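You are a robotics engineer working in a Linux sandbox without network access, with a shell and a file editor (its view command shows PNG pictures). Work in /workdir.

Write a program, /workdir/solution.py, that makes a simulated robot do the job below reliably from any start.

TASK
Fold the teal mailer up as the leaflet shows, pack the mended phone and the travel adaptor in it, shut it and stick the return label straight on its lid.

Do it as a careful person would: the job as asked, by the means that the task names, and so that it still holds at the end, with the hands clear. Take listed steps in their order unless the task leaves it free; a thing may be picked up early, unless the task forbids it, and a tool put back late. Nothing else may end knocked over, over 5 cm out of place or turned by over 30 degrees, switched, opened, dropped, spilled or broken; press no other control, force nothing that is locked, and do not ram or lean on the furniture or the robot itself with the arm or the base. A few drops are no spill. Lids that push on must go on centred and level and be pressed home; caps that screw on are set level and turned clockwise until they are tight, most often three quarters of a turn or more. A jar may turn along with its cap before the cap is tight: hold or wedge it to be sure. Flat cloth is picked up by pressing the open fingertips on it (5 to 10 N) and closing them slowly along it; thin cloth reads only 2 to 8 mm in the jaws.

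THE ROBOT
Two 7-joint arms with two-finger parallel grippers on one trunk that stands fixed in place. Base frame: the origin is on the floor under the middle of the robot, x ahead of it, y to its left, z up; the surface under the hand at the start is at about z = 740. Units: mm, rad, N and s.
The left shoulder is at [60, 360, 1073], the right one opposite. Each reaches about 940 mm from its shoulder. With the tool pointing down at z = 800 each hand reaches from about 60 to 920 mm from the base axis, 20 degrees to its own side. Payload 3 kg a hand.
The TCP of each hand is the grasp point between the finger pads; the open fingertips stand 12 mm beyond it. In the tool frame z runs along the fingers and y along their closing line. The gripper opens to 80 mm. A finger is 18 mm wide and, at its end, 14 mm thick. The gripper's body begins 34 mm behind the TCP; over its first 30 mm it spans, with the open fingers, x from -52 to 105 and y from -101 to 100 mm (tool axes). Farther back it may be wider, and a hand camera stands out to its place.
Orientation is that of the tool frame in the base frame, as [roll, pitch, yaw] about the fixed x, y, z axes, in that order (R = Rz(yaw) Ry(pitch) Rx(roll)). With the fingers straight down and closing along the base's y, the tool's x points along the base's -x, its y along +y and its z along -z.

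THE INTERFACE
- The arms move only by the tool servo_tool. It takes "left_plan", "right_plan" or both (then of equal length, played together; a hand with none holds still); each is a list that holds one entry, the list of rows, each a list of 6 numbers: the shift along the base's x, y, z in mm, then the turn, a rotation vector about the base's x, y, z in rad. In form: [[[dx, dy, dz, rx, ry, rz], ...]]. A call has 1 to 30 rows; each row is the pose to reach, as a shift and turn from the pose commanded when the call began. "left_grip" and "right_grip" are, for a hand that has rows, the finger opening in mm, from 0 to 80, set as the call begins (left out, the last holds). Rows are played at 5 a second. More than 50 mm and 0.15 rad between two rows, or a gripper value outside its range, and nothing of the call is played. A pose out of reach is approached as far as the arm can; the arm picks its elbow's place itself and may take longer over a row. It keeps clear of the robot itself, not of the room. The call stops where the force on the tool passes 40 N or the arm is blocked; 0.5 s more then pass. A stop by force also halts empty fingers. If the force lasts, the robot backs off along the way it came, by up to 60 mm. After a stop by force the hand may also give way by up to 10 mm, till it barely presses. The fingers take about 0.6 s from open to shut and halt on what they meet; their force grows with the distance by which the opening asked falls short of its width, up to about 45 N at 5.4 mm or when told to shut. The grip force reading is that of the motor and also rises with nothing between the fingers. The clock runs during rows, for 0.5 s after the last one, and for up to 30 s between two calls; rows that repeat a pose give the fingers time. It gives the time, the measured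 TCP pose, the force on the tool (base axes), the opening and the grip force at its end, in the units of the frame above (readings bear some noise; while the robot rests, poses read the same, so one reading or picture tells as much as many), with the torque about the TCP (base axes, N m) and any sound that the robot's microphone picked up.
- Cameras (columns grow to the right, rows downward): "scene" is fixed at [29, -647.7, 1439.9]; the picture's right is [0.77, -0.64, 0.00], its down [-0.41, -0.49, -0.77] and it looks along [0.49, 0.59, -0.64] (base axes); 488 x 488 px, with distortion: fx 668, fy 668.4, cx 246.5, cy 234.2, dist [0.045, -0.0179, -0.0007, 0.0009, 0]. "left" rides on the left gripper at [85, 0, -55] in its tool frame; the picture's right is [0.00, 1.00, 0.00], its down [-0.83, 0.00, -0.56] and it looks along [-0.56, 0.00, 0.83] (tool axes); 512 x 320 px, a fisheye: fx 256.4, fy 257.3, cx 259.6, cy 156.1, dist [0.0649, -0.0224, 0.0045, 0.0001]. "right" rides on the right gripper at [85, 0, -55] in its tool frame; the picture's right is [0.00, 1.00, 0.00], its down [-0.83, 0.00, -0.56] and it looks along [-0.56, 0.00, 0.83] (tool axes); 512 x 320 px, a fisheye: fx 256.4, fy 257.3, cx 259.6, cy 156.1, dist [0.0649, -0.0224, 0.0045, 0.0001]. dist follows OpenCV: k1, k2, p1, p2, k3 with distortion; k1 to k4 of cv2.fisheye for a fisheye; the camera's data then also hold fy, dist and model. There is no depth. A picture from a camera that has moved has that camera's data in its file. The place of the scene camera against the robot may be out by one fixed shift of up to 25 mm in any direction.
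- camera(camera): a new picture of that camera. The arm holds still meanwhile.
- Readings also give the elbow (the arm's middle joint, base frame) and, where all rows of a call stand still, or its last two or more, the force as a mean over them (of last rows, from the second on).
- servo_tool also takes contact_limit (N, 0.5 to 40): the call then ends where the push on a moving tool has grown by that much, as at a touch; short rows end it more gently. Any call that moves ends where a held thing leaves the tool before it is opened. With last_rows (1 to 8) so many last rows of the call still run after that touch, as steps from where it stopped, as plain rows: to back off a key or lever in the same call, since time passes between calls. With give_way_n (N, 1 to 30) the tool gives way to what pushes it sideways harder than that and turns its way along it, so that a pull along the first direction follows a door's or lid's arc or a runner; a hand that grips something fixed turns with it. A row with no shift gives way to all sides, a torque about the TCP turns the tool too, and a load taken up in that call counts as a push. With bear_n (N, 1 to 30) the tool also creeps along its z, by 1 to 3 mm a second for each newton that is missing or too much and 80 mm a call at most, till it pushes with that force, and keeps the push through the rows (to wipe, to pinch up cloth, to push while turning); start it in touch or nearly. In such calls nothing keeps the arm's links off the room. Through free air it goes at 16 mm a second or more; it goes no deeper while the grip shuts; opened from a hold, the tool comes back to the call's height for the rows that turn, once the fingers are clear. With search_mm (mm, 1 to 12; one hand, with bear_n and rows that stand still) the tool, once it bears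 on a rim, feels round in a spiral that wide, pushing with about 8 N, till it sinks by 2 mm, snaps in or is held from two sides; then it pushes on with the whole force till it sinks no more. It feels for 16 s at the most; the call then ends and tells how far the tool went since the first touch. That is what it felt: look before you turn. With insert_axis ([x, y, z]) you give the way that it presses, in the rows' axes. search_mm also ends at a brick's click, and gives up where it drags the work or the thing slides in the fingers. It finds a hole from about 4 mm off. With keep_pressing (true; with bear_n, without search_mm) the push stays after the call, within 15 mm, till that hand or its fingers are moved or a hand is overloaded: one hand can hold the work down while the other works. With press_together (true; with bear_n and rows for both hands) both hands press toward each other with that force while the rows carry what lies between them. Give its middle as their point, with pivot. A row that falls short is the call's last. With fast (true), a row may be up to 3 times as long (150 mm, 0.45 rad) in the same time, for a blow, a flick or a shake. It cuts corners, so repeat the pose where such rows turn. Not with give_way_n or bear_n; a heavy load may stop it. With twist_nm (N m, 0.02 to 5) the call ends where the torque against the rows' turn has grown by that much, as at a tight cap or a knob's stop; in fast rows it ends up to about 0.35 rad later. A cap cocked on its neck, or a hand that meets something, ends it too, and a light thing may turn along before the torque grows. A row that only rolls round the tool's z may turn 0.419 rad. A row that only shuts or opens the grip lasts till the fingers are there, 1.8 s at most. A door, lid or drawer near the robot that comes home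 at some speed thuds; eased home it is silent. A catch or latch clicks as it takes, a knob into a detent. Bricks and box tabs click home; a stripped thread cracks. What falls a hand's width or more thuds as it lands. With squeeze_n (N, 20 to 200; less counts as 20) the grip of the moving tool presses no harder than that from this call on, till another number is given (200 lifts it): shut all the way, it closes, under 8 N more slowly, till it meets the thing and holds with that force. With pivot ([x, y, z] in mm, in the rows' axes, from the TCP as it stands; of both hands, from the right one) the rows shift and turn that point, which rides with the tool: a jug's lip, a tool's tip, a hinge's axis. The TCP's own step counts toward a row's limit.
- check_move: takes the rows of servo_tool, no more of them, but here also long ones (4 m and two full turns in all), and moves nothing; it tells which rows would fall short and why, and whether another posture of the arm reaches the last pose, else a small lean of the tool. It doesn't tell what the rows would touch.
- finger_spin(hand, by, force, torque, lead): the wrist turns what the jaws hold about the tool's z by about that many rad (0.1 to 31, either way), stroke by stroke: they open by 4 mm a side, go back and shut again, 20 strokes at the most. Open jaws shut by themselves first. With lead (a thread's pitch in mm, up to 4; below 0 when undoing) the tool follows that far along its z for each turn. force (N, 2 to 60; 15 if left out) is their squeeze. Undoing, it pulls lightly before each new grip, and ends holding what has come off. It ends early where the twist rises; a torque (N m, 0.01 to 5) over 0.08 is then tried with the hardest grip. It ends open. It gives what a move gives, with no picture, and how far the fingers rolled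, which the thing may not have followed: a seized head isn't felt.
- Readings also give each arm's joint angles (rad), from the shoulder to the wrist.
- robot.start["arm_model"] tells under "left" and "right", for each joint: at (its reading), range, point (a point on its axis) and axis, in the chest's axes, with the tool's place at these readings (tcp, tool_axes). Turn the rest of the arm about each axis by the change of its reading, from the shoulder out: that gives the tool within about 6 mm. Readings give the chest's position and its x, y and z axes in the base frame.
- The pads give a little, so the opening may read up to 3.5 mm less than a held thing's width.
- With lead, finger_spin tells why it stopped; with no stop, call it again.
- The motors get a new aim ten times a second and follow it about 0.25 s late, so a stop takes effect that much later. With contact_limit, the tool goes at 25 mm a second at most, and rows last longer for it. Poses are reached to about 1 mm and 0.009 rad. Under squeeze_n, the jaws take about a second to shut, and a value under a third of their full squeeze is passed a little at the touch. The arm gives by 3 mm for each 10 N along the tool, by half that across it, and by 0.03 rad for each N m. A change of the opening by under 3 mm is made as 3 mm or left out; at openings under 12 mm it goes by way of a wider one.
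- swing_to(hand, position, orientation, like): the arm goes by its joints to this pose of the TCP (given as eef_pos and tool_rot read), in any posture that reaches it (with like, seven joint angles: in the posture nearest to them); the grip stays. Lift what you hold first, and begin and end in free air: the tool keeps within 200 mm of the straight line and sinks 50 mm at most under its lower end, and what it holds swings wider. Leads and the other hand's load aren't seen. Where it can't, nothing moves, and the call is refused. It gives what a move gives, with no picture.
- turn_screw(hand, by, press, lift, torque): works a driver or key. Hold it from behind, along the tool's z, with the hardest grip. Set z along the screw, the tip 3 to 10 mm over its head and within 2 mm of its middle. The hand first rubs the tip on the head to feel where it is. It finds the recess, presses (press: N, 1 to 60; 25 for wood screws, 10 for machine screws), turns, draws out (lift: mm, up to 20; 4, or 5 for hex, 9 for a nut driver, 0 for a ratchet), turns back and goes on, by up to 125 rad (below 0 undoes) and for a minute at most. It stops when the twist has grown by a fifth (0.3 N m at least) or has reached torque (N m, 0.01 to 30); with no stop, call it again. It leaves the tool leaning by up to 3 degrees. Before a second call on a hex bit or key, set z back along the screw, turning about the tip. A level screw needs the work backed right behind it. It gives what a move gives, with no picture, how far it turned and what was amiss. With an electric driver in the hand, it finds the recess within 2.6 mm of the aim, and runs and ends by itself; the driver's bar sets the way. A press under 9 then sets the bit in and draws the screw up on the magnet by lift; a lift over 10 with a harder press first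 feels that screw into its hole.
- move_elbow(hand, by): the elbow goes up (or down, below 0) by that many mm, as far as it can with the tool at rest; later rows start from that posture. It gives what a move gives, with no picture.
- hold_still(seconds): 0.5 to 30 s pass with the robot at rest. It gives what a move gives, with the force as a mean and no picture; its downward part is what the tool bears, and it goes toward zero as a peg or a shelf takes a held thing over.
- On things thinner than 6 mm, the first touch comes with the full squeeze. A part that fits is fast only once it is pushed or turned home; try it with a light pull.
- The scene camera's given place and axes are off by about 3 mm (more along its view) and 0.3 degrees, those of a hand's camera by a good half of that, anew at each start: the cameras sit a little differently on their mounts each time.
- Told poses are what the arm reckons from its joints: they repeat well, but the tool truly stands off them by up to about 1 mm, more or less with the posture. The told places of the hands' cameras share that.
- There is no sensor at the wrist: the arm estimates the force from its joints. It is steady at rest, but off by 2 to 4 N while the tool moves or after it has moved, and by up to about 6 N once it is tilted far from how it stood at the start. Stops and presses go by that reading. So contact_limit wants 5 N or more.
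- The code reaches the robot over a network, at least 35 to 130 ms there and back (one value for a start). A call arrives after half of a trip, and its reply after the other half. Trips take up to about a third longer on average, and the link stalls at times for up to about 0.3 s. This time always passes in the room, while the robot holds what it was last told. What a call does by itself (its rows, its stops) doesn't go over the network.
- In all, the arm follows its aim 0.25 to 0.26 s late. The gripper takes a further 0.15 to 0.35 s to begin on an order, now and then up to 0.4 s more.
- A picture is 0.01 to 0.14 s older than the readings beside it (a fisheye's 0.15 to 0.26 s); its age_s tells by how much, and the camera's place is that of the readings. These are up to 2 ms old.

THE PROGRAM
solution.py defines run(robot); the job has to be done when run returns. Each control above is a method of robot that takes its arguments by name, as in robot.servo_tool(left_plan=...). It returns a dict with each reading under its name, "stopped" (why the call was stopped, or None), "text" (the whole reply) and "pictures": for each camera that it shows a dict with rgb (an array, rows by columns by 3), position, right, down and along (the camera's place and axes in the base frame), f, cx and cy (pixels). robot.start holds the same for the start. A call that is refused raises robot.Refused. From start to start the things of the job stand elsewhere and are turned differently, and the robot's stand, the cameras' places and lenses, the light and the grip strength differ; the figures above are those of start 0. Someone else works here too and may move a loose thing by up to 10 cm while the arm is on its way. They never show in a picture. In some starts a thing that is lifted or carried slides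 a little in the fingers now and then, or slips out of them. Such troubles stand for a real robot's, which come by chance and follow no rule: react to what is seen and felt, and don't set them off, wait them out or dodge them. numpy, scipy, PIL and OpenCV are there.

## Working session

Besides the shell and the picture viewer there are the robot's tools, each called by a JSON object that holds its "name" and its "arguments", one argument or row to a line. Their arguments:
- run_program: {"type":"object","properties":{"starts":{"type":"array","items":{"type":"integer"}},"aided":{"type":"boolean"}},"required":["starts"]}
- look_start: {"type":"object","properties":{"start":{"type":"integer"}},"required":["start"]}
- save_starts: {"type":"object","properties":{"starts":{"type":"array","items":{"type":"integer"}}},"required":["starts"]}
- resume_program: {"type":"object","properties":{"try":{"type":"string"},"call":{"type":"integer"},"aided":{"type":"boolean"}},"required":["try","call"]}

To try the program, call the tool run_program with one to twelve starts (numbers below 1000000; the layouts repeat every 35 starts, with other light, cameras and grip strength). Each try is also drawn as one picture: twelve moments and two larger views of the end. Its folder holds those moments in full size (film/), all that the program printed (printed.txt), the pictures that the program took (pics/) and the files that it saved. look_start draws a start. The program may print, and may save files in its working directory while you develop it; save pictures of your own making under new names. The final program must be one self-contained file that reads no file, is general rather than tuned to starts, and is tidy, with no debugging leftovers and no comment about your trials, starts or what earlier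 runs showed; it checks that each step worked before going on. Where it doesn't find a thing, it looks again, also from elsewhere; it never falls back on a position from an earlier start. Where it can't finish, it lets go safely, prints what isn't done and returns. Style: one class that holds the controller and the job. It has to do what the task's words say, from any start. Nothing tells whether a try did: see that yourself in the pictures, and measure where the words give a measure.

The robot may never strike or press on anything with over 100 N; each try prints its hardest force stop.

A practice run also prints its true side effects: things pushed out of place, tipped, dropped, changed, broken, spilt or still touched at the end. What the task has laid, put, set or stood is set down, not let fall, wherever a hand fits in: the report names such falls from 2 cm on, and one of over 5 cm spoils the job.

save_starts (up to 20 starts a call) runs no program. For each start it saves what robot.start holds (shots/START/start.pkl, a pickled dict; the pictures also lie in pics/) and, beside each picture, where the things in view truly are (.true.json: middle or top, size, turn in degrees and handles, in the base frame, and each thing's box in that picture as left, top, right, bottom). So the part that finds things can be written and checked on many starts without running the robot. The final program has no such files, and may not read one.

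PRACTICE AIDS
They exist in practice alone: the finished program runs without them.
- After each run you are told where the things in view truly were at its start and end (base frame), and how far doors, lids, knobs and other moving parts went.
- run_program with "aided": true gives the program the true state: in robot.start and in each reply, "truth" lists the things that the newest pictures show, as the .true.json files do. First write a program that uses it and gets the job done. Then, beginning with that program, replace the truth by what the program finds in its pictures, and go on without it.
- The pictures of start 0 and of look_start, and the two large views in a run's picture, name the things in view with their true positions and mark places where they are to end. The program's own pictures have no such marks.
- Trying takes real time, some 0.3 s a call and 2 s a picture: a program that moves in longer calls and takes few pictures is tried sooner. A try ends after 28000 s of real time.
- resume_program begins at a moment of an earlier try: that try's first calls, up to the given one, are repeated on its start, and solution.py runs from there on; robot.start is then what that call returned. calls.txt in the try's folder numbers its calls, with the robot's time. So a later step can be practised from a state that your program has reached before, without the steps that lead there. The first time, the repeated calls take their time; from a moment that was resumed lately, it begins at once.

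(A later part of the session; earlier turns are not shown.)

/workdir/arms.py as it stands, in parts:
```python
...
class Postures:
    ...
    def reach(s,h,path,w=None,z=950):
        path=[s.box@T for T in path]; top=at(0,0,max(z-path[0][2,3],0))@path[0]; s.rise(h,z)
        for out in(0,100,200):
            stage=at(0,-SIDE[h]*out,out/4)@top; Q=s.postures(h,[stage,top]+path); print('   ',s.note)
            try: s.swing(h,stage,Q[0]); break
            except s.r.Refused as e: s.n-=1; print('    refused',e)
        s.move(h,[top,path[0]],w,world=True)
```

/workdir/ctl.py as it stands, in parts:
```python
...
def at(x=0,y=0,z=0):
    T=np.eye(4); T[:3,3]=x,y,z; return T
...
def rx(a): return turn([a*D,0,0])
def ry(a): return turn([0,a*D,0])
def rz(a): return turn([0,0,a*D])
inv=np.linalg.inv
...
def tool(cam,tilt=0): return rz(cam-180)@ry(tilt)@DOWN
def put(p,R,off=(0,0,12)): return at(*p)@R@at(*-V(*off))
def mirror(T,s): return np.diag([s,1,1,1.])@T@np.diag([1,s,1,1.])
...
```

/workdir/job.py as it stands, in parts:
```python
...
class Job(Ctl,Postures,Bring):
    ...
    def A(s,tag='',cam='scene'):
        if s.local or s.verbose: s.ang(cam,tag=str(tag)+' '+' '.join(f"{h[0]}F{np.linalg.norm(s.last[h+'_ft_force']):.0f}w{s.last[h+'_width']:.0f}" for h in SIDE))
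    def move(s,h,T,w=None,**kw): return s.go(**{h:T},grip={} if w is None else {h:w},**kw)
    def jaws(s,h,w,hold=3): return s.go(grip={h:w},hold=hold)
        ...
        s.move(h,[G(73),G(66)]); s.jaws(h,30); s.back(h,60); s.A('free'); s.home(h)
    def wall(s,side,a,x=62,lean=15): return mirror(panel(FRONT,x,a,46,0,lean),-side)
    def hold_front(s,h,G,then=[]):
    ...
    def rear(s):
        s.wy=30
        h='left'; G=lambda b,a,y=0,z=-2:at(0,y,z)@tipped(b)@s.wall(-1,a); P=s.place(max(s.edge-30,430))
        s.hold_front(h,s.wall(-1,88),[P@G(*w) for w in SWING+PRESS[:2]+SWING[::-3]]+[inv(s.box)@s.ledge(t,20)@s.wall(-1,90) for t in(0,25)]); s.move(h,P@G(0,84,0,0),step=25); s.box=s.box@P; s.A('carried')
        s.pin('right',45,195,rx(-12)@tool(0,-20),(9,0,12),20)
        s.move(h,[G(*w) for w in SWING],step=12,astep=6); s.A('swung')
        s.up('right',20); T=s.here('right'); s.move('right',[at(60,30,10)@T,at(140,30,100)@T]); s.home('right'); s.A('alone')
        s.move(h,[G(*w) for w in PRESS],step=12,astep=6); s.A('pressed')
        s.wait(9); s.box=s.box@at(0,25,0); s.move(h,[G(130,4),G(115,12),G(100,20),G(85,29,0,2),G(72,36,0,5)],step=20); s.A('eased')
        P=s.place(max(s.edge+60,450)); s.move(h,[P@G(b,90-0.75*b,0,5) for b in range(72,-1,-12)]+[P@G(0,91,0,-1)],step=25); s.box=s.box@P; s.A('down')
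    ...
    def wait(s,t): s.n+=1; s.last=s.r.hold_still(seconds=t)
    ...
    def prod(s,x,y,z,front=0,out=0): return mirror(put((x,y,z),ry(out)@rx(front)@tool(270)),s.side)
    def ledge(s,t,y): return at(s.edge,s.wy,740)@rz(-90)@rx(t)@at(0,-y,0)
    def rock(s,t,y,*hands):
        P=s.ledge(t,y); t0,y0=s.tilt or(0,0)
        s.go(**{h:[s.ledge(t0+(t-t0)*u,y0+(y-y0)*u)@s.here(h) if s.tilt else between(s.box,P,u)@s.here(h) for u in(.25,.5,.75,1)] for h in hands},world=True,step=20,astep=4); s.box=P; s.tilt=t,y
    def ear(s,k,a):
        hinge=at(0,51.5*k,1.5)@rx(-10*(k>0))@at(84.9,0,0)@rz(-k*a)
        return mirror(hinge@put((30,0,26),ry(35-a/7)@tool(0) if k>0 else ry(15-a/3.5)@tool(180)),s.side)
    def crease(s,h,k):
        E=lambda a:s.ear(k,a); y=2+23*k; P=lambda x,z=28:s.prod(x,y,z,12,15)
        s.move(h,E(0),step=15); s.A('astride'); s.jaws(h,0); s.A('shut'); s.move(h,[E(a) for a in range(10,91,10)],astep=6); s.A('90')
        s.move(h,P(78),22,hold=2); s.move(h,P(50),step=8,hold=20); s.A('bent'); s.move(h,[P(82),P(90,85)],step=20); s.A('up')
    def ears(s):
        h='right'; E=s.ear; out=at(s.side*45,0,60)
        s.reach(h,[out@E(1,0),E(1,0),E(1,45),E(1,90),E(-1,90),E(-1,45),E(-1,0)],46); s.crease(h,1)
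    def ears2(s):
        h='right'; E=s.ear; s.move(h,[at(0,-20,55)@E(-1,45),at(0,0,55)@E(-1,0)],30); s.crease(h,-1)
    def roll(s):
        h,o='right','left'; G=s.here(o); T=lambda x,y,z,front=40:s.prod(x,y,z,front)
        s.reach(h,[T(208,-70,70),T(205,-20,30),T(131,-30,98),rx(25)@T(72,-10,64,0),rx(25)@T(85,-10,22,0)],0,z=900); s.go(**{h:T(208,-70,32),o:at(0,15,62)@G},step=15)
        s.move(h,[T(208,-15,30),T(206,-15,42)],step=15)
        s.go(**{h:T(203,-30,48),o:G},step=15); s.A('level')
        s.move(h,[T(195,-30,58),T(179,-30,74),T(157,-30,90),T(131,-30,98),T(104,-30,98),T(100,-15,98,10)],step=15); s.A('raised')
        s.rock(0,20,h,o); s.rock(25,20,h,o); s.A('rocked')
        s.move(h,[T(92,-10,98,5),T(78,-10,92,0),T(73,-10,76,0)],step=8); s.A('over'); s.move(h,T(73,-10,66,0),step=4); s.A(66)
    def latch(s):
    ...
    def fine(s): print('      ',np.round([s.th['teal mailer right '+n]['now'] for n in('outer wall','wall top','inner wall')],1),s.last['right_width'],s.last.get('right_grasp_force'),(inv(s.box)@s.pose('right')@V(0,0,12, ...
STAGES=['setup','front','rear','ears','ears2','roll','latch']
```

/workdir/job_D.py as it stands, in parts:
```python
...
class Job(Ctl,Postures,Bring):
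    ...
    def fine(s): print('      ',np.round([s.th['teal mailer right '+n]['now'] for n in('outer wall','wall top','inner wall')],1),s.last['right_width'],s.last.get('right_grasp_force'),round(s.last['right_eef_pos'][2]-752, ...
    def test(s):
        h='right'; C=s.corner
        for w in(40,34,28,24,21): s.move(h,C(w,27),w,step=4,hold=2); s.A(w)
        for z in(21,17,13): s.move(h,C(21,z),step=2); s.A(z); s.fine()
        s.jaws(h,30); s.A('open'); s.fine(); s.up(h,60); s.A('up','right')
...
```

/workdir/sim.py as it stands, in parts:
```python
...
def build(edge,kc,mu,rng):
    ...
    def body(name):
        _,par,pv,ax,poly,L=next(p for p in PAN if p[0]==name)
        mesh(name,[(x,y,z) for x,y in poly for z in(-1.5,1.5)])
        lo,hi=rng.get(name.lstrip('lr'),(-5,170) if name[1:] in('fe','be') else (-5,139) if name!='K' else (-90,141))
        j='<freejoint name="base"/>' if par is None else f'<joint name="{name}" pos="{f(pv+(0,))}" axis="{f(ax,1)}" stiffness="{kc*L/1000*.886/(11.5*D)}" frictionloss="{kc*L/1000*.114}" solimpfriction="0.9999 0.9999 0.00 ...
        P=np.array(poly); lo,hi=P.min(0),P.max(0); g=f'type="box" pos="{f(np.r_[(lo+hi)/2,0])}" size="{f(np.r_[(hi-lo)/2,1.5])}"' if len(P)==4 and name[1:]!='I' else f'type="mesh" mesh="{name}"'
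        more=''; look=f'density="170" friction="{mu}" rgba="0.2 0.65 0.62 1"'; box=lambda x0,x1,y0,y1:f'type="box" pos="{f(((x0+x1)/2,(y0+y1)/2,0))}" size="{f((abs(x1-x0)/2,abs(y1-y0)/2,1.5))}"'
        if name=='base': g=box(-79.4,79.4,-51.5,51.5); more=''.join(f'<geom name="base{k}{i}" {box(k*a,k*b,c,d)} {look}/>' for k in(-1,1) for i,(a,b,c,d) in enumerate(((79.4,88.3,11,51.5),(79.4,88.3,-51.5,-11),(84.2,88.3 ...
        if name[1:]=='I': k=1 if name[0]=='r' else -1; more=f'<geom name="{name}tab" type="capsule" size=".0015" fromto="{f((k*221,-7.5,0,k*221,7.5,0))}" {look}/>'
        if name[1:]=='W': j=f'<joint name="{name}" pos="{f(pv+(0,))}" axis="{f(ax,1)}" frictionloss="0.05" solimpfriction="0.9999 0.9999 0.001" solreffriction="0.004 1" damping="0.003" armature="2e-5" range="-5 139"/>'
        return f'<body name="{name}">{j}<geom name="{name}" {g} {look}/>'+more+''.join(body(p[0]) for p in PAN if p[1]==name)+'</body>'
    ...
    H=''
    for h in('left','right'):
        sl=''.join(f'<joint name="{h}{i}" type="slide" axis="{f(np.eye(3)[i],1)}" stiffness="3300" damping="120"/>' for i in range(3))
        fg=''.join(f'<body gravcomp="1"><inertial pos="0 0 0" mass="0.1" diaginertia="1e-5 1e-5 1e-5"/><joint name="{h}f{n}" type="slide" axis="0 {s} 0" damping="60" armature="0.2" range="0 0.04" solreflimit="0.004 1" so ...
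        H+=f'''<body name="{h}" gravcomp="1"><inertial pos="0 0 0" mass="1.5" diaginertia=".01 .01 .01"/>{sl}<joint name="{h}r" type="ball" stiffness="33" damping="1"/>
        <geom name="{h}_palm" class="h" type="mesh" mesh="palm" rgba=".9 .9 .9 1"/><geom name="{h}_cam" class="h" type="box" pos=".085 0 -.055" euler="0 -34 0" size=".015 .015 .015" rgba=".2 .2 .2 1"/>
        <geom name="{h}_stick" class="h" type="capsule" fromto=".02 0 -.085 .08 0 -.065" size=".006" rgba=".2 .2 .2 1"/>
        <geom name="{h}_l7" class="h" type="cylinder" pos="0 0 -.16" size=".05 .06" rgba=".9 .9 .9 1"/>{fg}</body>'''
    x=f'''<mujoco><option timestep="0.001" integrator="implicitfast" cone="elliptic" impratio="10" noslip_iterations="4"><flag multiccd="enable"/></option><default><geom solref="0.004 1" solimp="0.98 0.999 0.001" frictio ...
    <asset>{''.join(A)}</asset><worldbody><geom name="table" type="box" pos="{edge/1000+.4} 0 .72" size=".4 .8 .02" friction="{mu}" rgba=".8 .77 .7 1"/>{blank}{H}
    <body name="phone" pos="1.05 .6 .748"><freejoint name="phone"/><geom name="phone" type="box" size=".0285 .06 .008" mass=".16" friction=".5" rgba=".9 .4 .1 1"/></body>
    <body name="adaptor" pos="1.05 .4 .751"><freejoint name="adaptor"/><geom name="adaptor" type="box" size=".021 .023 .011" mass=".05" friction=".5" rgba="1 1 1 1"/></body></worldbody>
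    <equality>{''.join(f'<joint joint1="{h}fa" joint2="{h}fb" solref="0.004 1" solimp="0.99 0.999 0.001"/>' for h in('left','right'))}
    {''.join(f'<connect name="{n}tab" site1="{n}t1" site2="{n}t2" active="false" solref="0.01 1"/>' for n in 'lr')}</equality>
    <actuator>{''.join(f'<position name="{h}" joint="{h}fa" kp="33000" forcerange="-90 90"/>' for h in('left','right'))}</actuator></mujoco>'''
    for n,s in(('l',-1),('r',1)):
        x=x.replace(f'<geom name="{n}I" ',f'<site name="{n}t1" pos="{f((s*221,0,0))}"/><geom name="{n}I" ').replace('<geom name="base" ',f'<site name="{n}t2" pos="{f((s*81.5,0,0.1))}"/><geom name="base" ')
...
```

```bash
cd /workdir && python3 - <<'E'
s=open('job.py').read()
i=s.index("    def ear(s,k,a):"); j=s.index("    def roll(s):")
s=s[:i]+'''    def ear(s,k,a):
        hinge=at(0,51.5*k,1.5)@rx(-10*(k>0))@at(84.9,0,0)@rz(-k*a)
        return mirror(hinge@put((34,0,30),ry(36)@tool(0) if k>0 else ry(3)@tool(180)),s.side)
    def crease(s,h,k):
        E=lambda a:s.ear(k,a); y=3+22*k; P=lambda x,z=28:s.prod(x,y,z,12,15)
        s.move(h,E(0),step=15); s.A('astride'); s.jaws(h,0); s.A('shut'); s.move(h,[E(a) for a in range(10,91,10)],astep=6); s.A('90')
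        s.jaws(h,22); s.move(h,[P(76),P(50)],step=8,hold=20); s.A('bent'); s.move(h,[P(82),P(90,85)],step=20); s.A('up')
    def ears(s):
        h='right'; E=s.ear
        s.reach(h,[at(0,0,55)@E(-1,0),E(-1,45),E(-1,90),E(1,90),E(1,45),E(1,0)],30); s.crease(h,-1)
    def ears2(s):
        h='right'; E=s.ear; s.move(h,[at(s.side*70,-20,70)@E(1,45),at(s.side*55,0,40)@E(1,0)],46); s.crease(h,1)
'''+s[j:]
open('job.py','w').write(s)
E
time CARDS=1 python3 off.py 3 6 -50,25,1.0,20 2>&1 | cut -c1-230
```

```text
== ears
    right margin 0.40 out 83 [-0.71, -0.77, 1.38, 2.53, 0.98, 1.03, 1.54]
[57] astride lF7w2 rF0w30 B=77 F=90 lW=4 | base [0.2 0.3 1.5] yaw -90.0 t0 |  | l:j4 0.52 r:j4 0.49 gap 60LC
[59] shut lF8w2 rF3w2 B=76 F=90 lW=4 | base [1.7 0.4 1.5] yaw -90.2 t0 | >pada~rfe:50 >padb~rfe:50 lF:21 lH:16 rF:19 rH:16 | l:j4 0.52 r:j4 0.56 gap 68PC
[61] 90 lF7w2 rF5w2 B=79 F=90 lW=4 rfe=89 | base [0.3 1.7 1.5] yaw -89.3 t0 | >pada~rfe:52 >padb~rfe:48 lF:20 lH:19 rF:23 rH:23 | l:j4 0.52 r:j4 0.57 gap 29PP
[64] bent lF8w2 rF6w22 B=79 F=90 lW=4 rfe=135 | base [-1.5  1.6  1.5] yaw -89.7 t0 | >finb~rfe:7 >pada~rfe:25 >padb~rfe:29 lF:14 rF:11 rH:10 | l:j4 0.52 r:j3 0.52 gap 16LP
[66] up lF5w2 rF0w22 B=79 F=90 lW=4 rfe=79 | base [1.1 0.1 1.5] yaw -90.3 t0 | >finb~rfe:3 >padb~rfe:4 lF:9 | l:j4 0.52 r:j3 0.53 gap 32LP
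== ears2
[69] astride lF5w2 rF0w46 B=79 F=90 lW=4 rfe=79 | base [1.2 0.2 1.5] yaw -90.3 t0 |  | l:j4 0.52 r:j4 0.44 gap 67LP
[71] shut lF8w2 rF9w2 B=80 F=90 lW=4 rfe=79 | base [3.  0.5 1.5] yaw -90.7 t0 | >fina~rbe:22 >finb~rbe:29 >pada~rbe:56 >padb~rbe:54 lF:19 lH:19 rF:26 rH:21 | l:j4 0.52 r:j3 0.58 gap 174PT
[73] 90 lF7w2 rF10w2 B=80 F=91 lW=4 L=2 rbe=89 rfe=79 | base [ 0.9 -3.1  1.5] yaw -91.2 t0 | >fina~rbe:17 >finb~rbe:10 >pada~rbe:57 >padb~rbe:54 lF:23 lH:22 rF:26 rH:26 | l:j4 0.52 r:j3 0.02 MISS 61 gap 35LF
[76] bent lF6w2 rF7w22 B=87 F=90 lW=4 rbe=129 rfe=79 | base [-3.6  1.6  1.6] yaw -88.5 t0 | >pada~rbe:24 >padb~rbe:29 lF:10 lH:10 rF:12 rH:11 | l:j4 0.52 r:j3 0.02 MISS 350 gap 11LF
[78] up lF3w2 rF0w22 B=79 F=90 lW=4 rbe=75 rfe=79 | base [-0.9  0.9  1.9] yaw -89.7 t0 | >padb~rbe:4 | l:j4 0.52 r:j3 0.02 MISS 354 gap 250WB
== roll
    right margin 0.03 out 254 [-1.38, 1.16, 1.69, 3.01, -2.13, 1.3, 1.86]
[85] level lF8w3 rF3w-0 B=77 F=88 lW=4 rbe=75 rfe=79 rI=4 rO=25 rT=5 | base [-0.7  5.4  4.6] yaw -87.5 t2 | <finb~F:4 >fina~rI:4 lF:9 rO~rfe:2 | l:j4 0.49 r:j3 0.02 MISS 329 gap 147LP
[87] raised lF7w2 rF3w-0 B=74 F=89 lW=4 rbe=88 rfe=89 rI=7 rO=87 rT=8 | base [-1.2  3.2  2.2] yaw -88.7 t0 | <finb~F:5 >fina~rI:6 lF:10 rO~rbe:2 rO~rfe:5 | l:j4 0.52 r:j7 0.07 gap 39LP
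[90] rocked lF8w2 rF3w-0 B=74 F=89 lW=4 rbe=88 rfe=89 rI=7 rO=87 rT=8 | base [0.6 2.5 1.8] yaw -89.9 t25 | >fina~rI:3 lF:16 lH:8 rO~rbe:2 rO~rfe:1 | l:j4 0.27 r:j7 0.02 MISS 12 gap 39LP
[92] over lF6w2 rF8w-0 B=74 F=90 lW=4 rbe=89 rfe=89 rI=11 rO=88 rT=58 | base [-0.4  3.3  1.3] yaw -89.0 t26 | >fina~rI:10 lF:8 rF:11 rH:9 rO~rbe:2 rO~rfe:4 rT~rbe:7 | l:j4 0.27 r:j7 0.05 gap 18LP
[94] 66 lF5w2 rF10w-0 B=75 F=90 lW=4 rbe=88 rfe=89 rI=18 rO=87 rT=73 | base [-0.   3.4  1.3] yaw -88.9 t26 | >fina~rI:10 rF:11 rO~rbe:1 rO~rfe:1 rT~rbe:7 | l:j4 0.27 r:j2 0.07 gap 18LP
== latch
[96] open lF4w2 rF6w56 B=74 F=90 lW=4 rbe=90 rfe=89 rI=21 rO=86 rT=75 | base [0.1 3.2 1.2] yaw -89.0 t26 | >fina~rI:10 >finb~rI:4 >finb~rT:4 rF:12 rO~rbe:1 rO~rfe:1 rT~rbe:9 rbe~rI:1 | l:j4 0.27 r:j2 0.07 gap 19LP
[98] down lF4w2 rF7w56 B=74 F=90 lW=4 rbe=89 rfe=89 rI=66 rO=88 rT=70 | base [0.3 3.  1.2] yaw -89.0 t26 | >fina~rI:6 >pada~rI:7 rF:9 rO~rbe:3 rO~rfe:1 rT~rbe:36 rbe~rI:23 | l:j4 0.27 r:j2 0.07 gap 18PP
[100] 36 lF7w2 rF7w36 B=75 F=90 lW=4 L=2 rbe=89 rfe=89 rI=79 rO=88 rT=67 | base [2.5 2.1 1.3] yaw -89.6 t26 | >pada~rI:7 >padb~rO:6 rO~rbe:5 rO~rfe:1 rT~rbe:21 rbe~rI:27 | l:j4 0.27 r:j2 0.08 gap 20PP
       [87.8 66.9 79. ] 36.4 None [ 75.9 -10.4  28.6] 
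[102] 22 lF5w2 rF5w23 B=75 F=90 lW=4 L=2 rbe=89 rfe=89 rI=95 rO=89 rT=65 | base [1.5 1.7 1.4] yaw -89.6 t25 | >pada~rI:9 >padb~rO:13 rO~rbe:5 rO~rfe:1 rT~rbe:25 rbe~rI:28 rfe~rI:3 | l:j4 0.27 r:j2 0.08 gap 25PP
       [88.5 65.  95.4] 23.0 None [ 80.9 -10.6  28.5] 
[104] 11 lF4w2 rF2w12 B=75 F=90 lW=4 L=2 rbe=90 rfe=89 rI=109 rO=89 rT=66 | base [0.7 1.8 1.4] yaw -89.5 t25 | >pada~rI:13 >padb~rO:16 rO~rbe:2 rO~rfe:2 rT~rbe:96 rbe~rI:63 rfe~rI:9 | l:j4 0.27 r:j2 0.09 gap 29PP
       [ 89.4  65.8 108.6] 12.4 None [ 84.7 -10.3  28.4] 
[106] 22 lF1w2 rF18w12 B=75 F=90 lW=4 L=2 rbe=90 rfe=89 rI=113 rO=90 rT=62 | base [0.8 1.6 1.2] yaw -89.7 t26 | >pada~rI:12 >padb~rO:11 rF:19 rH:11 rO~rfe:2 rT~rbe:139 rbe~rI:61 rfe~rI:10 | l:j4 0.27 r:j2 0.09 gap 30PP
       [ 89.6  62.2 112.9] 12.0 None [ 84.8 -11.   27.4] 
[108] 18 lF2w2 rF16w12 B=75 F=90 lW=4 L=2 rbe=90 rfe=89 rI=115 rO=90 rT=61 | base [0.7 1.8 1.1] yaw -89.7 t26 | >pada~rI:9 >padb~rO:8 rF:18 rH:11 rO~rfe:2 rT~rbe:134 rbe~rI:15 rfe~rI:10 | l:j4 0.27 r:j2 0.09 gap 31PP
       [ 89.7  60.9 114.8] 11.9 None [ 84.8 -10.4  23. ] 
[110] 14 lF3w2 rF27w12 B=75 F=91 lW=4 L=2 rbe=90 rfe=89 rI=114 rO=90 rT=62 | base [0.5 1.9 1. ] yaw -89.7 t27 | >pada~rI:9 >padb~rO:8 >palm~rT:16 rF:27 rH:13 rO~rfe:2 rT~rbe:133 rbe~rI:32 rfe~rI:11 | l:j4 0.27 r:j2 0.09 gap 31PP
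       [ 89.7  62.2 113.8] 11.7 None [ 84.6 -10.4  22.1] 
[112] open lF2w2 rF26w30 B=76 F=91 lW=4 L=2 rbe=89 rfe=89 rI=99 rO=89 rT=66 | base [0.2 1.8 0.9] yaw -89.4 t27 | >pada~rI:7 >palm~rT:28 rF:26 rH:13 rO~rbe:1 rO~rfe:1 rT~rbe:87 rbe~rI:23 rfe~rI:6 | l:j4 0.27 r:j2 0.09 gap 32PP
       [88.9 65.8 99.4] 30.2 None [ 84.7 -10.2  21.8] 
[114] up lF5w2 rF0w30 B=76 F=90 lW=4 rbe=76 rfe=87 rI=64 rO=51 rT=39 | base [1.4 0.6 1.4] yaw -90.2 t25 | >fina~rI:1 >fina~rItab:1 >pada~rI:6 >padb~rO:4 >padb~rT:4 >palm~rT:18 lF:9 rF:18 rH:8 rO~rbe:5 rO~rfe:2 rT~rbe:42 rbe~rI:14 
       [51.  39.  64.5] 30.0 None [ 85. -10.  84.] 
real	0m41.846s
user	0m40.121s
sys	0m0.127s
```

```bash
cd /workdir && python3 - <<'E'
s=open('job.py').read()
s=s.replace("def wall(s,side,a,x=62,lean=15)","def wall(s,side,a,x=64,lean=20)")
s=s.replace("y=3+22*k; P=lambda x,z=28:s.prod(x,y,z,12,15)","y=3+24*k; P=lambda x,z=28:s.prod(x,y,z,12,20)")
s=s.replace("s.jaws(h,22); s.move(h,[P(76),P(50)],step=8,hold=20); s.A('bent'); s.move(h,[P(82),P(90,85)],step=20)","s.jaws(h,26); s.move(h,[P(72),P(41)],step=8,hold=25); s.A('bent'); s.move(h,[P(74),P(90,85)],step=20)")
s=s.replace("s.reach(h,[at(0,0,55)@E(-1,0),E(-1,45),E(-1,90),E(1,90),E(1,45),E(1,0)],30)","s.reach(h,[at(0,0,55)@E(-1,0),E(-1,90),s.prod(41,-21,28,12,20),E(1,45),E(1,0),E(1,45),E(1,90),s.prod(41,27,28,12,20)],30)")
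s=s.replace("s.rock(0,20,h,o); s.rock(25,20,h,o); s.A('rocked')","s.rock(0,0,h,o); s.rock(20,0,h,o); s.A(20); s.rock(35,0,h,o); s.A(35); s.rock(20,-12,h,o); s.A('rocked')")
s=s.replace("rx(25)@T(72,-10,64,0),rx(25)@T(85,-10,22,0)]","*[inv(s.box)@s.ledge(t,0)@T(x,-10,z,0) for t,x,z in((0,100,98),(35,100,98),(20,73,64),(20,85,22))]]")
s=s.replace("T(104,-30,98),T(100,-15,98,10)]","T(104,-30,98),T(100,-10,98,0)]").replace("[T(92,-10,98,5),","[T(92,-10,98,0),").replace("for t in(0,25)]); s.move","for t in(0,35)]); s.move")
open('job.py','w').write(s)
s=open('sim.py').read()
s=s.replace('density="170"','density="300"').replace('kc*L/1000*.886','kc*L/1000*.93').replace('kc*L/1000*.114','kc*L/1000*.07').replace('noslip_iterations="4"','noslip_iterations="2"')
open('sim.py','w').write(s)
E
time CARDS=1 python3 off.py 1 6 -50,25,1.0,20 2>&1 | cut -c1-200 | sed -n '/== rear/,$p' | grep -v 'astride\|shut\|^\[[234]'
```

```text
== rear
    left margin 0.06 out 264 [-1.42, 1.06, 1.68, 2.63, -1.08, 0.85, -0.48]
    right margin 0.40 out 330 [-0.3, 0.73, 0.92, 1.71, -0.2, 0.96, -0.94]
    right margin 0.40 out 330 [-0.67, -0.09, 0.82, 2.39, 0.09, 0.81, 0.09]
[51] eased lF1w2 rF0w-0 B=78 F=30 lW=7 rW=3 | base [ 0.  30.1 52.7] yaw -90.0 t78 | base-10~lbe:29 base10~rbe:29 lF:12 lO~lbe:19 rO~rbe:19 | l:j2 0.32 r:j4 0.64 gap 267LP
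[53] down lF7w2 rF0w-0 B=73 F=90 lW=7 rW=3 | base [0.4 0.1 1.5] yaw -90.2 t0 | lF:9 | l:j4 0.48 r:j4 0.64 gap 271LP
== ears
    right margin 0.40 out 84 [-0.73, -0.83, 1.39, 2.53, 1.03, 1.08, 1.51]
[61] 90 lF5w2 rF4w2 B=77 F=90 lW=7 rfe=90 rW=3 | base [0.6 0.6 1.5] yaw -90.0 t0 | >pada~rfe:49 >padb~rfe:48 lF:15 lH:13 rF:15 rH:15 | l:j4 0.51 r:j4 0.57 gap 37PP
[65] bent lF5w2 rF7w26 B=77 F=90 lW=7 rfe=143 rW=3 | base [-1.8  0.5  1.5] yaw -90.3 t0 | >finb~rfe:8 >pada~rfe:25 >padb~rfe:28 >palm~rfe:6 lF:12 rF:12 rH:10 | l:j4 0.51 r:j3 0.60 gap 23LP
[67] up lF4w2 rF0w26 B=77 F=90 lW=7 rfe=83 rW=3 | base [0.1 0.  1.6] yaw -90.4 t0 | >finb~rfe:4 >padb~rfe:4 | l:j4 0.51 r:j4 0.53 gap 40LP
== ears2
[74] 90 lF5w2 rF9w2 B=80 F=90 lW=7 rbe=89 rfe=83 rW=3 | base [-0.1 -2.1  1.8] yaw -91.2 t0 | >finb~rbe:13 >pada~rbe:54 >padb~rbe:54 lF:22 lH:22 rF:27 rH:27 | l:j4 0.51 r:j3 0.28 gap 37PP
[78] bent lF5w2 rF6w26 B=81 F=90 lW=7 rbe=136 rfe=83 rW=3 | base [-5.3  2.   2. ] yaw -88.6 t1 | >finb~rbe:6 >pada~rbe:24 >padb~rbe:28 lF:10 lH:10 rF:12 rH:11 | l:j4 0.51 r:j3 0.03 gap 25PP
[80] up lF4w2 rF0w26 B=73 F=89 lW=7 rbe=78 rfe=83 rW=3 | base [-3.6  1.4  2.1] yaw -89.5 t1 | >padb~rbe:4 | l:j4 0.51 r:j3 0.04 gap 42PP
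== roll
    right margin 0.20 out 70 [-0.55, -0.84, 1.77, 2.84, 2.1, 0.16, -0.72]
[87] level lF8w3 rF3w-0 B=73 F=88 lW=7 rbe=78 rfe=83 rI=4 rW=3 rO=25 rT=5 | base [-3.5  5.3  4.3] yaw -87.6 t2 | <finb~F:2 >fina~rI:4 lF:9 | l:j4 0.47 r:j3 0.13 gap 87LP
[89] raised lF6w3 rF3w-0 B=73 F=89 lW=7 rbe=88 rfe=89 rI=7 rW=3 rO=85 rT=8 | base [-4.1  3.1  1.8] yaw -88.7 t0 | <finb~F:2 >fina~rI:6 lF:9 rO~rbe:1 rO~rfe:1 | l:j4 0.51 r:j4 0.40 gap 51LP
[92] 20 lF7w2 rF3w-0 B=75 F=89 lW=7 rbe=88 rfe=89 rI=8 rW=3 rO=86 rT=8 | base [-2.5  2.   1.5] yaw -89.9 t19 | >fina~rI:3 >fina~rItab:3 lF:10 rO~rbe:1 rO~rfe:1 | l:j4 0.30 r:j4 0.31 gap 55LP
[94] 35 lF7w2 rF3w-0 B=75 F=89 lW=7 rbe=88 rfe=89 rI=8 rW=3 rO=86 rT=8 | base [-2.5  1.9  1.5] yaw -89.9 t34 | >fina~rI:0 >fina~rItab:2 rO~rbe:1 rO~rfe:1 | l:j5 0.11 r:j4 0.30 gap 55LP
[96] rocked lF10w2 rF2w-0 B=76 F=88 lW=7 rbe=88 rfe=89 rI=7 rW=3 rO=86 rT=8 | base [-2.4 -0.7  1.1] yaw -89.9 t18 | >fina~rI:2 >fina~rItab:2 lF:14 lH:10 rO~rbe:1 rO~rfe:1 | l:j5 0.19 r:j4 0.31 gap 55L
[98] over lF9w2 rF10w-0 B=76 F=88 lW=7 rbe=89 rfe=89 rI=11 rW=3 rO=88 rT=57 | base [-2.6 -0.3  1.1] yaw -89.8 t18 | >fina~rI:11 lF:10 rF:12 rO~rbe:1 rO~rfe:4 rT~rbe:4 | l:j4 0.32 r:j4 0.34 gap 28LP
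[100] 66 lF9w2 rF10w-0 B=76 F=88 lW=7 rbe=88 rfe=89 rI=15 rW=3 rO=86 rT=76 | base [-2.5 -0.2  1. ] yaw -89.8 t18 | >fina~rI:11 lF:9 rF:11 rO~rbe:1 rO~rfe:0 rT~rbe:6 | l:j4 0.32 r:j4 0.43 gap 28LP
== latch
[102] open lF9w2 rF7w56 B=76 F=88 lW=7 rbe=100 rfe=89 rI=17 rW=3 rO=90 rT=76 | base [-2.7 -0.1  1. ] yaw -89.8 t18 | >fina~rI:14 >finb~rI:3 lF:9 rF:14 rO~rbe:1 rO~rfe:1 rT~rbe:11 rbe~rI:1 | l:j4 0.32 
[104] down lF9w2 rF7w56 B=76 F=88 lW=7 rbe=89 rfe=89 rI=68 rW=3 rO=88 rT=70 | base [-2.8  0.   1. ] yaw -89.7 t18 | >fina~rI:8 >pada~rI:8 lF:9 rF:12 rO~rbe:2 rO~rfe:1 rT~rbe:23 rbe~rI:21 | l:j4 0.32 r
[106] 36 lF11w2 rF9w37 B=76 F=87 lW=7 rbe=89 rfe=89 rI=81 rW=3 rO=88 rT=68 | base [0.7 0.1 0.9] yaw -90.5 t17 | >pada~rI:7 >padb~rO:3 lF:12 rF:10 rH:10 rO~rbe:7 rO~rfe:1 rT~rbe:21 rbe~rI:25 | l:j4 0.3
       [88.1 67.6 80.9] 36.6 None [ 75.2 -10.2  27.4] 
[108] 22 lF9w2 rF8w23 B=76 F=87 lW=7 rbe=89 rfe=89 rI=96 rW=3 rO=89 rT=66 | base [ 0.3 -0.1  0.9] yaw -90.5 t17 | >pada~rI:9 >padb~rO:8 lF:11 rF:10 rH:10 rO~rbe:6 rO~rfe:1 rT~rbe:31 rbe~rI:33 rfe~rI:4
       [88.6 66.  95.7] 22.7 None [ 79.6 -10.   27.6] 
[110] 11 lF6w2 rF4w12 B=77 F=87 lW=7 rbe=89 rfe=89 rI=113 rW=3 rO=90 rT=63 | base [-0.3 -0.2  1. ] yaw -90.4 t17 | >pada~rI:13 >padb~rO:13 lF:10 rF:10 rH:9 rO~rbe:3 rO~rfe:3 rT~rbe:128 rbe~rI:69 rfe~r
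       [ 89.6  63.  112.6] 11.9 None [83.6 -9.9 27.9] 
[112] 22 lF8w2 rF15w12 B=77 F=87 lW=7 rbe=89 rfe=89 rI=113 rW=3 rO=90 rT=62 | base [-0.1 -0.2  0.8] yaw -90.4 t17 | >pada~rI:10 >padb~rO:6 rF:16 rO~rbe:1 rO~rfe:2 rT~rbe:136 rbe~rI:22 rfe~rI:11 | l:j4
       [ 89.7  62.5 113.3] 11.8 None [83.8 -9.9 26.4] 
[114] 18 lF7w2 rF18w12 B=77 F=87 lW=7 rbe=90 rfe=89 rI=113 rW=3 rO=90 rT=64 | base [-0.3 -0.4  0.8] yaw -90.4 t17 | >pada~rI:9 >padb~rO:6 >palm~rT:12 rF:19 rH:9 rO~rbe:1 rO~rfe:2 rT~rbe:137 rbe~rI:22 
       [ 89.7  63.6 113.1] 11.5 None [ 83.9 -10.2  23.5] 
[116] 14 lF4w2 rF31w11 B=78 F=87 lW=7 rbe=90 rfe=89 rI=111 rW=4 rO=90 rT=66 | base [-0.8 -0.8  0.8] yaw -90.6 t17 | >pada~rI:7 >padb~rO:1 >palm~rT:27 rF:31 rH:14 rItab~base:1 rO~rfe:2 rT~rbe:104 rbe~r
       [ 89.7  65.9 111.4] 11.4 None [ 83.7 -10.9  23.1] 
[118] open lF3w2 rF29w30 B=78 F=86 lW=7 rbe=89 rfe=89 rI=95 rW=4 rO=89 rT=71 | base [-1.3 -0.5  0.7] yaw -90.5 t16 | >pada~rI:7 >palm~rT:31 rF:30 rH:14 rO~rbe:4 rO~rfe:2 rT~rbe:83 rbe~rI:17 rfe~rI:8 |
       [88.9 71.1 95.2] 30.2 None [ 83.7 -10.5  22.7] 
[120] up lF7w2 rF1w30 B=78 F=84 lW=7 rbe=78 rfe=83 rI=65 rW=3 rO=53 rT=40 | base [-1.6 -0.3  0.2] yaw -90.5 t14 | >fina~rI:1 >pada~rI:7 >padb~rO:4 >padb~rT:2 >palm~rT:20 lF:10 rF:21 rH:9 rO~rbe:6 rO~r
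       [52.9 40.1 64.8] 30.0 None [85.  -9.9 84.2] 
real	1m28.372s
user	1m24.249s
sys	0m0.195s
```

```bash
cd /workdir && python3 - <<'E'
s=open('job.py').read()
s=s.replace("STAGES=['setup','front','rear','ears',","""    def test(s):
        o='left'; s.rock(0,0,o); s.A(0)
        for t in(15,32,15,0): s.rock(t,0,o); s.wait(2); s.A(t)
STAGES=['setup','front','rear','test','ears',""")
s=s.replace("for t in(0,35)]); s.move","for t in(0,30)]); s.move")
open('job.py','w').write(s)
E
python3 mk.py rear test 42
```

```text
resume 042_start33 call 38
```

{"name": "resume_program", "arguments": {
  "try": "042_start33",
  "call": 38,
  "aided": true
}}

```text
start 33: the program ran to its end; ended at 124 s after 42 calls; force stops 0; side effects: ret box front is still touched; picture: runs/056_start33/film.png
truly, at the start (base frame, mm): teal mailer middle [545.0, 33.0, 741.0], turned -99.0 degrees; mended phone middle [655.0, 378.0, 748.0], turned 86.0 degrees; teal mailer inside top [549.0, 32.0, 743.0], turned -99.0 degrees; travel adaptor middle [496.0, 517.0, 751.0], turned 148.0 degrees; return label middle [546.0, -275.0, 815.0], turned -81.0 degrees; label feeder middle [596.0, -267.0, 777.0], turned -81.0 degrees; teal mailer right lid wing middle [692.0, -92.0, 741.0], turned to 0.0 degrees (shut 90.0, open 0.0); teal mailer right back ear middle [609.0, -86.0, 741.0], turned to 0.0 degrees (shut 90.0, open 0.0); teal mailer right wall top middle [521.0, -120.0, 741.0], turned to -0.0 degrees (shut 90.0, open 0.0); teal mailer right outer wall middle [526.0, -86.0, 741.0], turned to -0.0 degrees (shut 90.0, open 0.0); teal mailer right inner wall middle [516.0, -154.0, 741.0], turned to -0.0 degrees (shut 90.0, open 0.0); teal mailer lid middle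 [707.0, 7.0, 741.0], turned to -0.0 degrees (shut 90.0, open 0.0); teal mailer left inner wall middle [574.0, 219.0, 741.0], turned to -0.0 degrees (shut 90.0, open 0.0); teal mailer back wall middle [627.0, 20.0, 741.0], turned to -0.0 degrees (shut 90.0, open 0.0); teal mailer left wall top middle [569.0, 186.0, 741.0], turned to -0.0 degrees (shut 90.0, open 0.0); teal mailer tuck flap middle [784.0, -5.0, 741.0], turned to -0.0 degrees (shut 90.0, open 0.0)
truly, at the end (base frame, mm): teal mailer middle [397.0, 28.0, 742.0], turned -90.0 degrees; mended phone middle [655.0, 378.0, 748.0], turned 86.0 degrees; teal mailer inside top [401.0, 28.0, 743.0], turned -90.0 degrees; travel adaptor middle [496.0, 517.0, 751.0], turned 148.0 degrees; return label middle [546.0, -275.0, 815.0], turned -81.0 degrees; teal mailer left front ear middle [347.0, 135.0, 769.0], turned to 1.1 degrees (shut 90.0, open 0.0); teal mailer front wall middle [346.0, 28.0, 770.0], turned to 93.1 degrees (shut 90.0, open 0.0); teal mailer left outer wall middle [397.0, 148.0, 742.0], turned to 0.2 degrees (shut 90.0, open 0.0); teal mailer left wall top middle [398.0, 183.0, 742.0], turned to 0.0 degrees (shut 90.0, open 0.0); teal mailer left back ear middle [458.0, 135.0, 772.0], turned to 0.2 degrees (shut 90.0, open 0.0); teal mailer back wall middle [458.0, 28.0, 774.0], turned to 70.6 degrees (shut 90.0, open 0.0); teal mailer left inner wall middle [398.0, 217.0, 742.0], turned to -0.0 degrees (shut 90.0, open 0.0); teal mailer left lid wing middle [481.0, 128.0, 852.0], turned to 1.2 degrees (shut 90.0, open 0.0); teal mailer lid middle [482.0, 28.0, 852.0], turned to -0.1 degrees (shut 90.0, open 0.0); teal mailer right front ear middle [346.0, -80.0, 769.0], turned to 1.1 degrees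 (shut 90.0, open 0.0); teal mailer right outer wall middle [397.0, -92.0, 742.0], turned to 0.1 degrees (shut 90.0, open 0.0)
truly, parts that move: teal mailer right lid wing turns from 90 (shut) to 0 (open) degrees: 0 at the start, 0 to 0.1 on the way, 0.1 at the end; teal mailer right back ear turns from 90 (shut) to 0 (open) degrees: 0 at the start, 0 to 0.2 on the way, 0.2 at the end; teal mailer right wall top turns from 90 (shut) to 0 (open) degrees: -0 at the start, -0.1 to -0 on the way, -0.1 at the end; teal mailer right outer wall turns from 90 (shut) to 0 (open) degrees: -0 at the start, -0 to 0.1 on the way, 0.1 at the end; teal mailer right inner wall turns from 90 (shut) to 0 (open) degrees: -0 at the start, -0.1 to -0 on the way, -0.1 at the end; teal mailer lid turns from 90 (shut) to 0 (open) degrees: -0 at the start, -0.1 to 5.1 on the way, -0.1 at the end; teal mailer left inner wall turns from 90 (shut) to 0 (open) degrees: -0 at the start, -0 to -0 on the way, -0 at the end; teal mailer back wall turns from 90 (shut) to 0 (open) degrees: -0 at the start, -1.1 to 137.5 on the way, 70.6 at the end
== rear 38 56
    left margin 0.17 out 276 [-1.28, 1.0, 1.64, 2.55, -1.05, 0.8, -0.44]
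[42] round lF2w66 rF1w30 F=63 | base [3. 1. 2.] yaw -90.0 t0
[44] held lF10w3 rF1w30 F=88 | base [3. 1. 2.] yaw -90.0 t0
[46] carried lF7w3 rF1w30 F=84 | base [2. 2. 2.] yaw -90.0 t0
    right margin 0.40 out 330 [-0.3, 0.73, 0.92, 1.71, -0.19, 0.96, -0.94]
[51] pinned lF6w3 rF19w0 F=84 | base [3. 1. 2.] yaw -90.0 t0
[53] swung lF10w3 rF15w0 B=105 F=10 | base [ 2. 70. 51.] yaw -91.0 t105
    right margin 0.40 out 330 [-0.67, -0.09, 0.82, 2.39, 0.09, 0.81, 0.09]
[59] alone lF13w3 rF1w0 B=106 F=9 | base [ 2. 71. 51.] yaw -91.0 t106
[61] pressed lF7w3 rF2w0 B=137 L=5 | base [  2. 115.  39.] yaw -90.0 t142
[64] eased lF2w3 rF1w0 B=79 F=29 | base [ 2. 28. 52.] yaw -90.0 t79
[66] down lF10w3 rF1w0 B=68 F=90 | base [2. 1. 1.] yaw -90.0 t0
== test 66 105
[68] 0 lF4w3 rF1w0 B=69 F=92 | base [2. 2. 2.] yaw -90.0 t2
[71] 15 lF3w3 rF1w0 B=69 F=93 | base [2.  0.3 1. ] yaw -90.0 t17
[74] 32 lF4w3 rF1w0 B=70 F=93 | base [2.  0.5 0.8] yaw -90.0 t34
[77] 15 lF3w3 rF1w0 B=70 F=93 | base [2.  0.3 1. ] yaw -90.0 t18
[80] 0 lF3w3 rF0w0 B=71 F=93 | base [2. 0. 1.] yaw -90.0 t2
```

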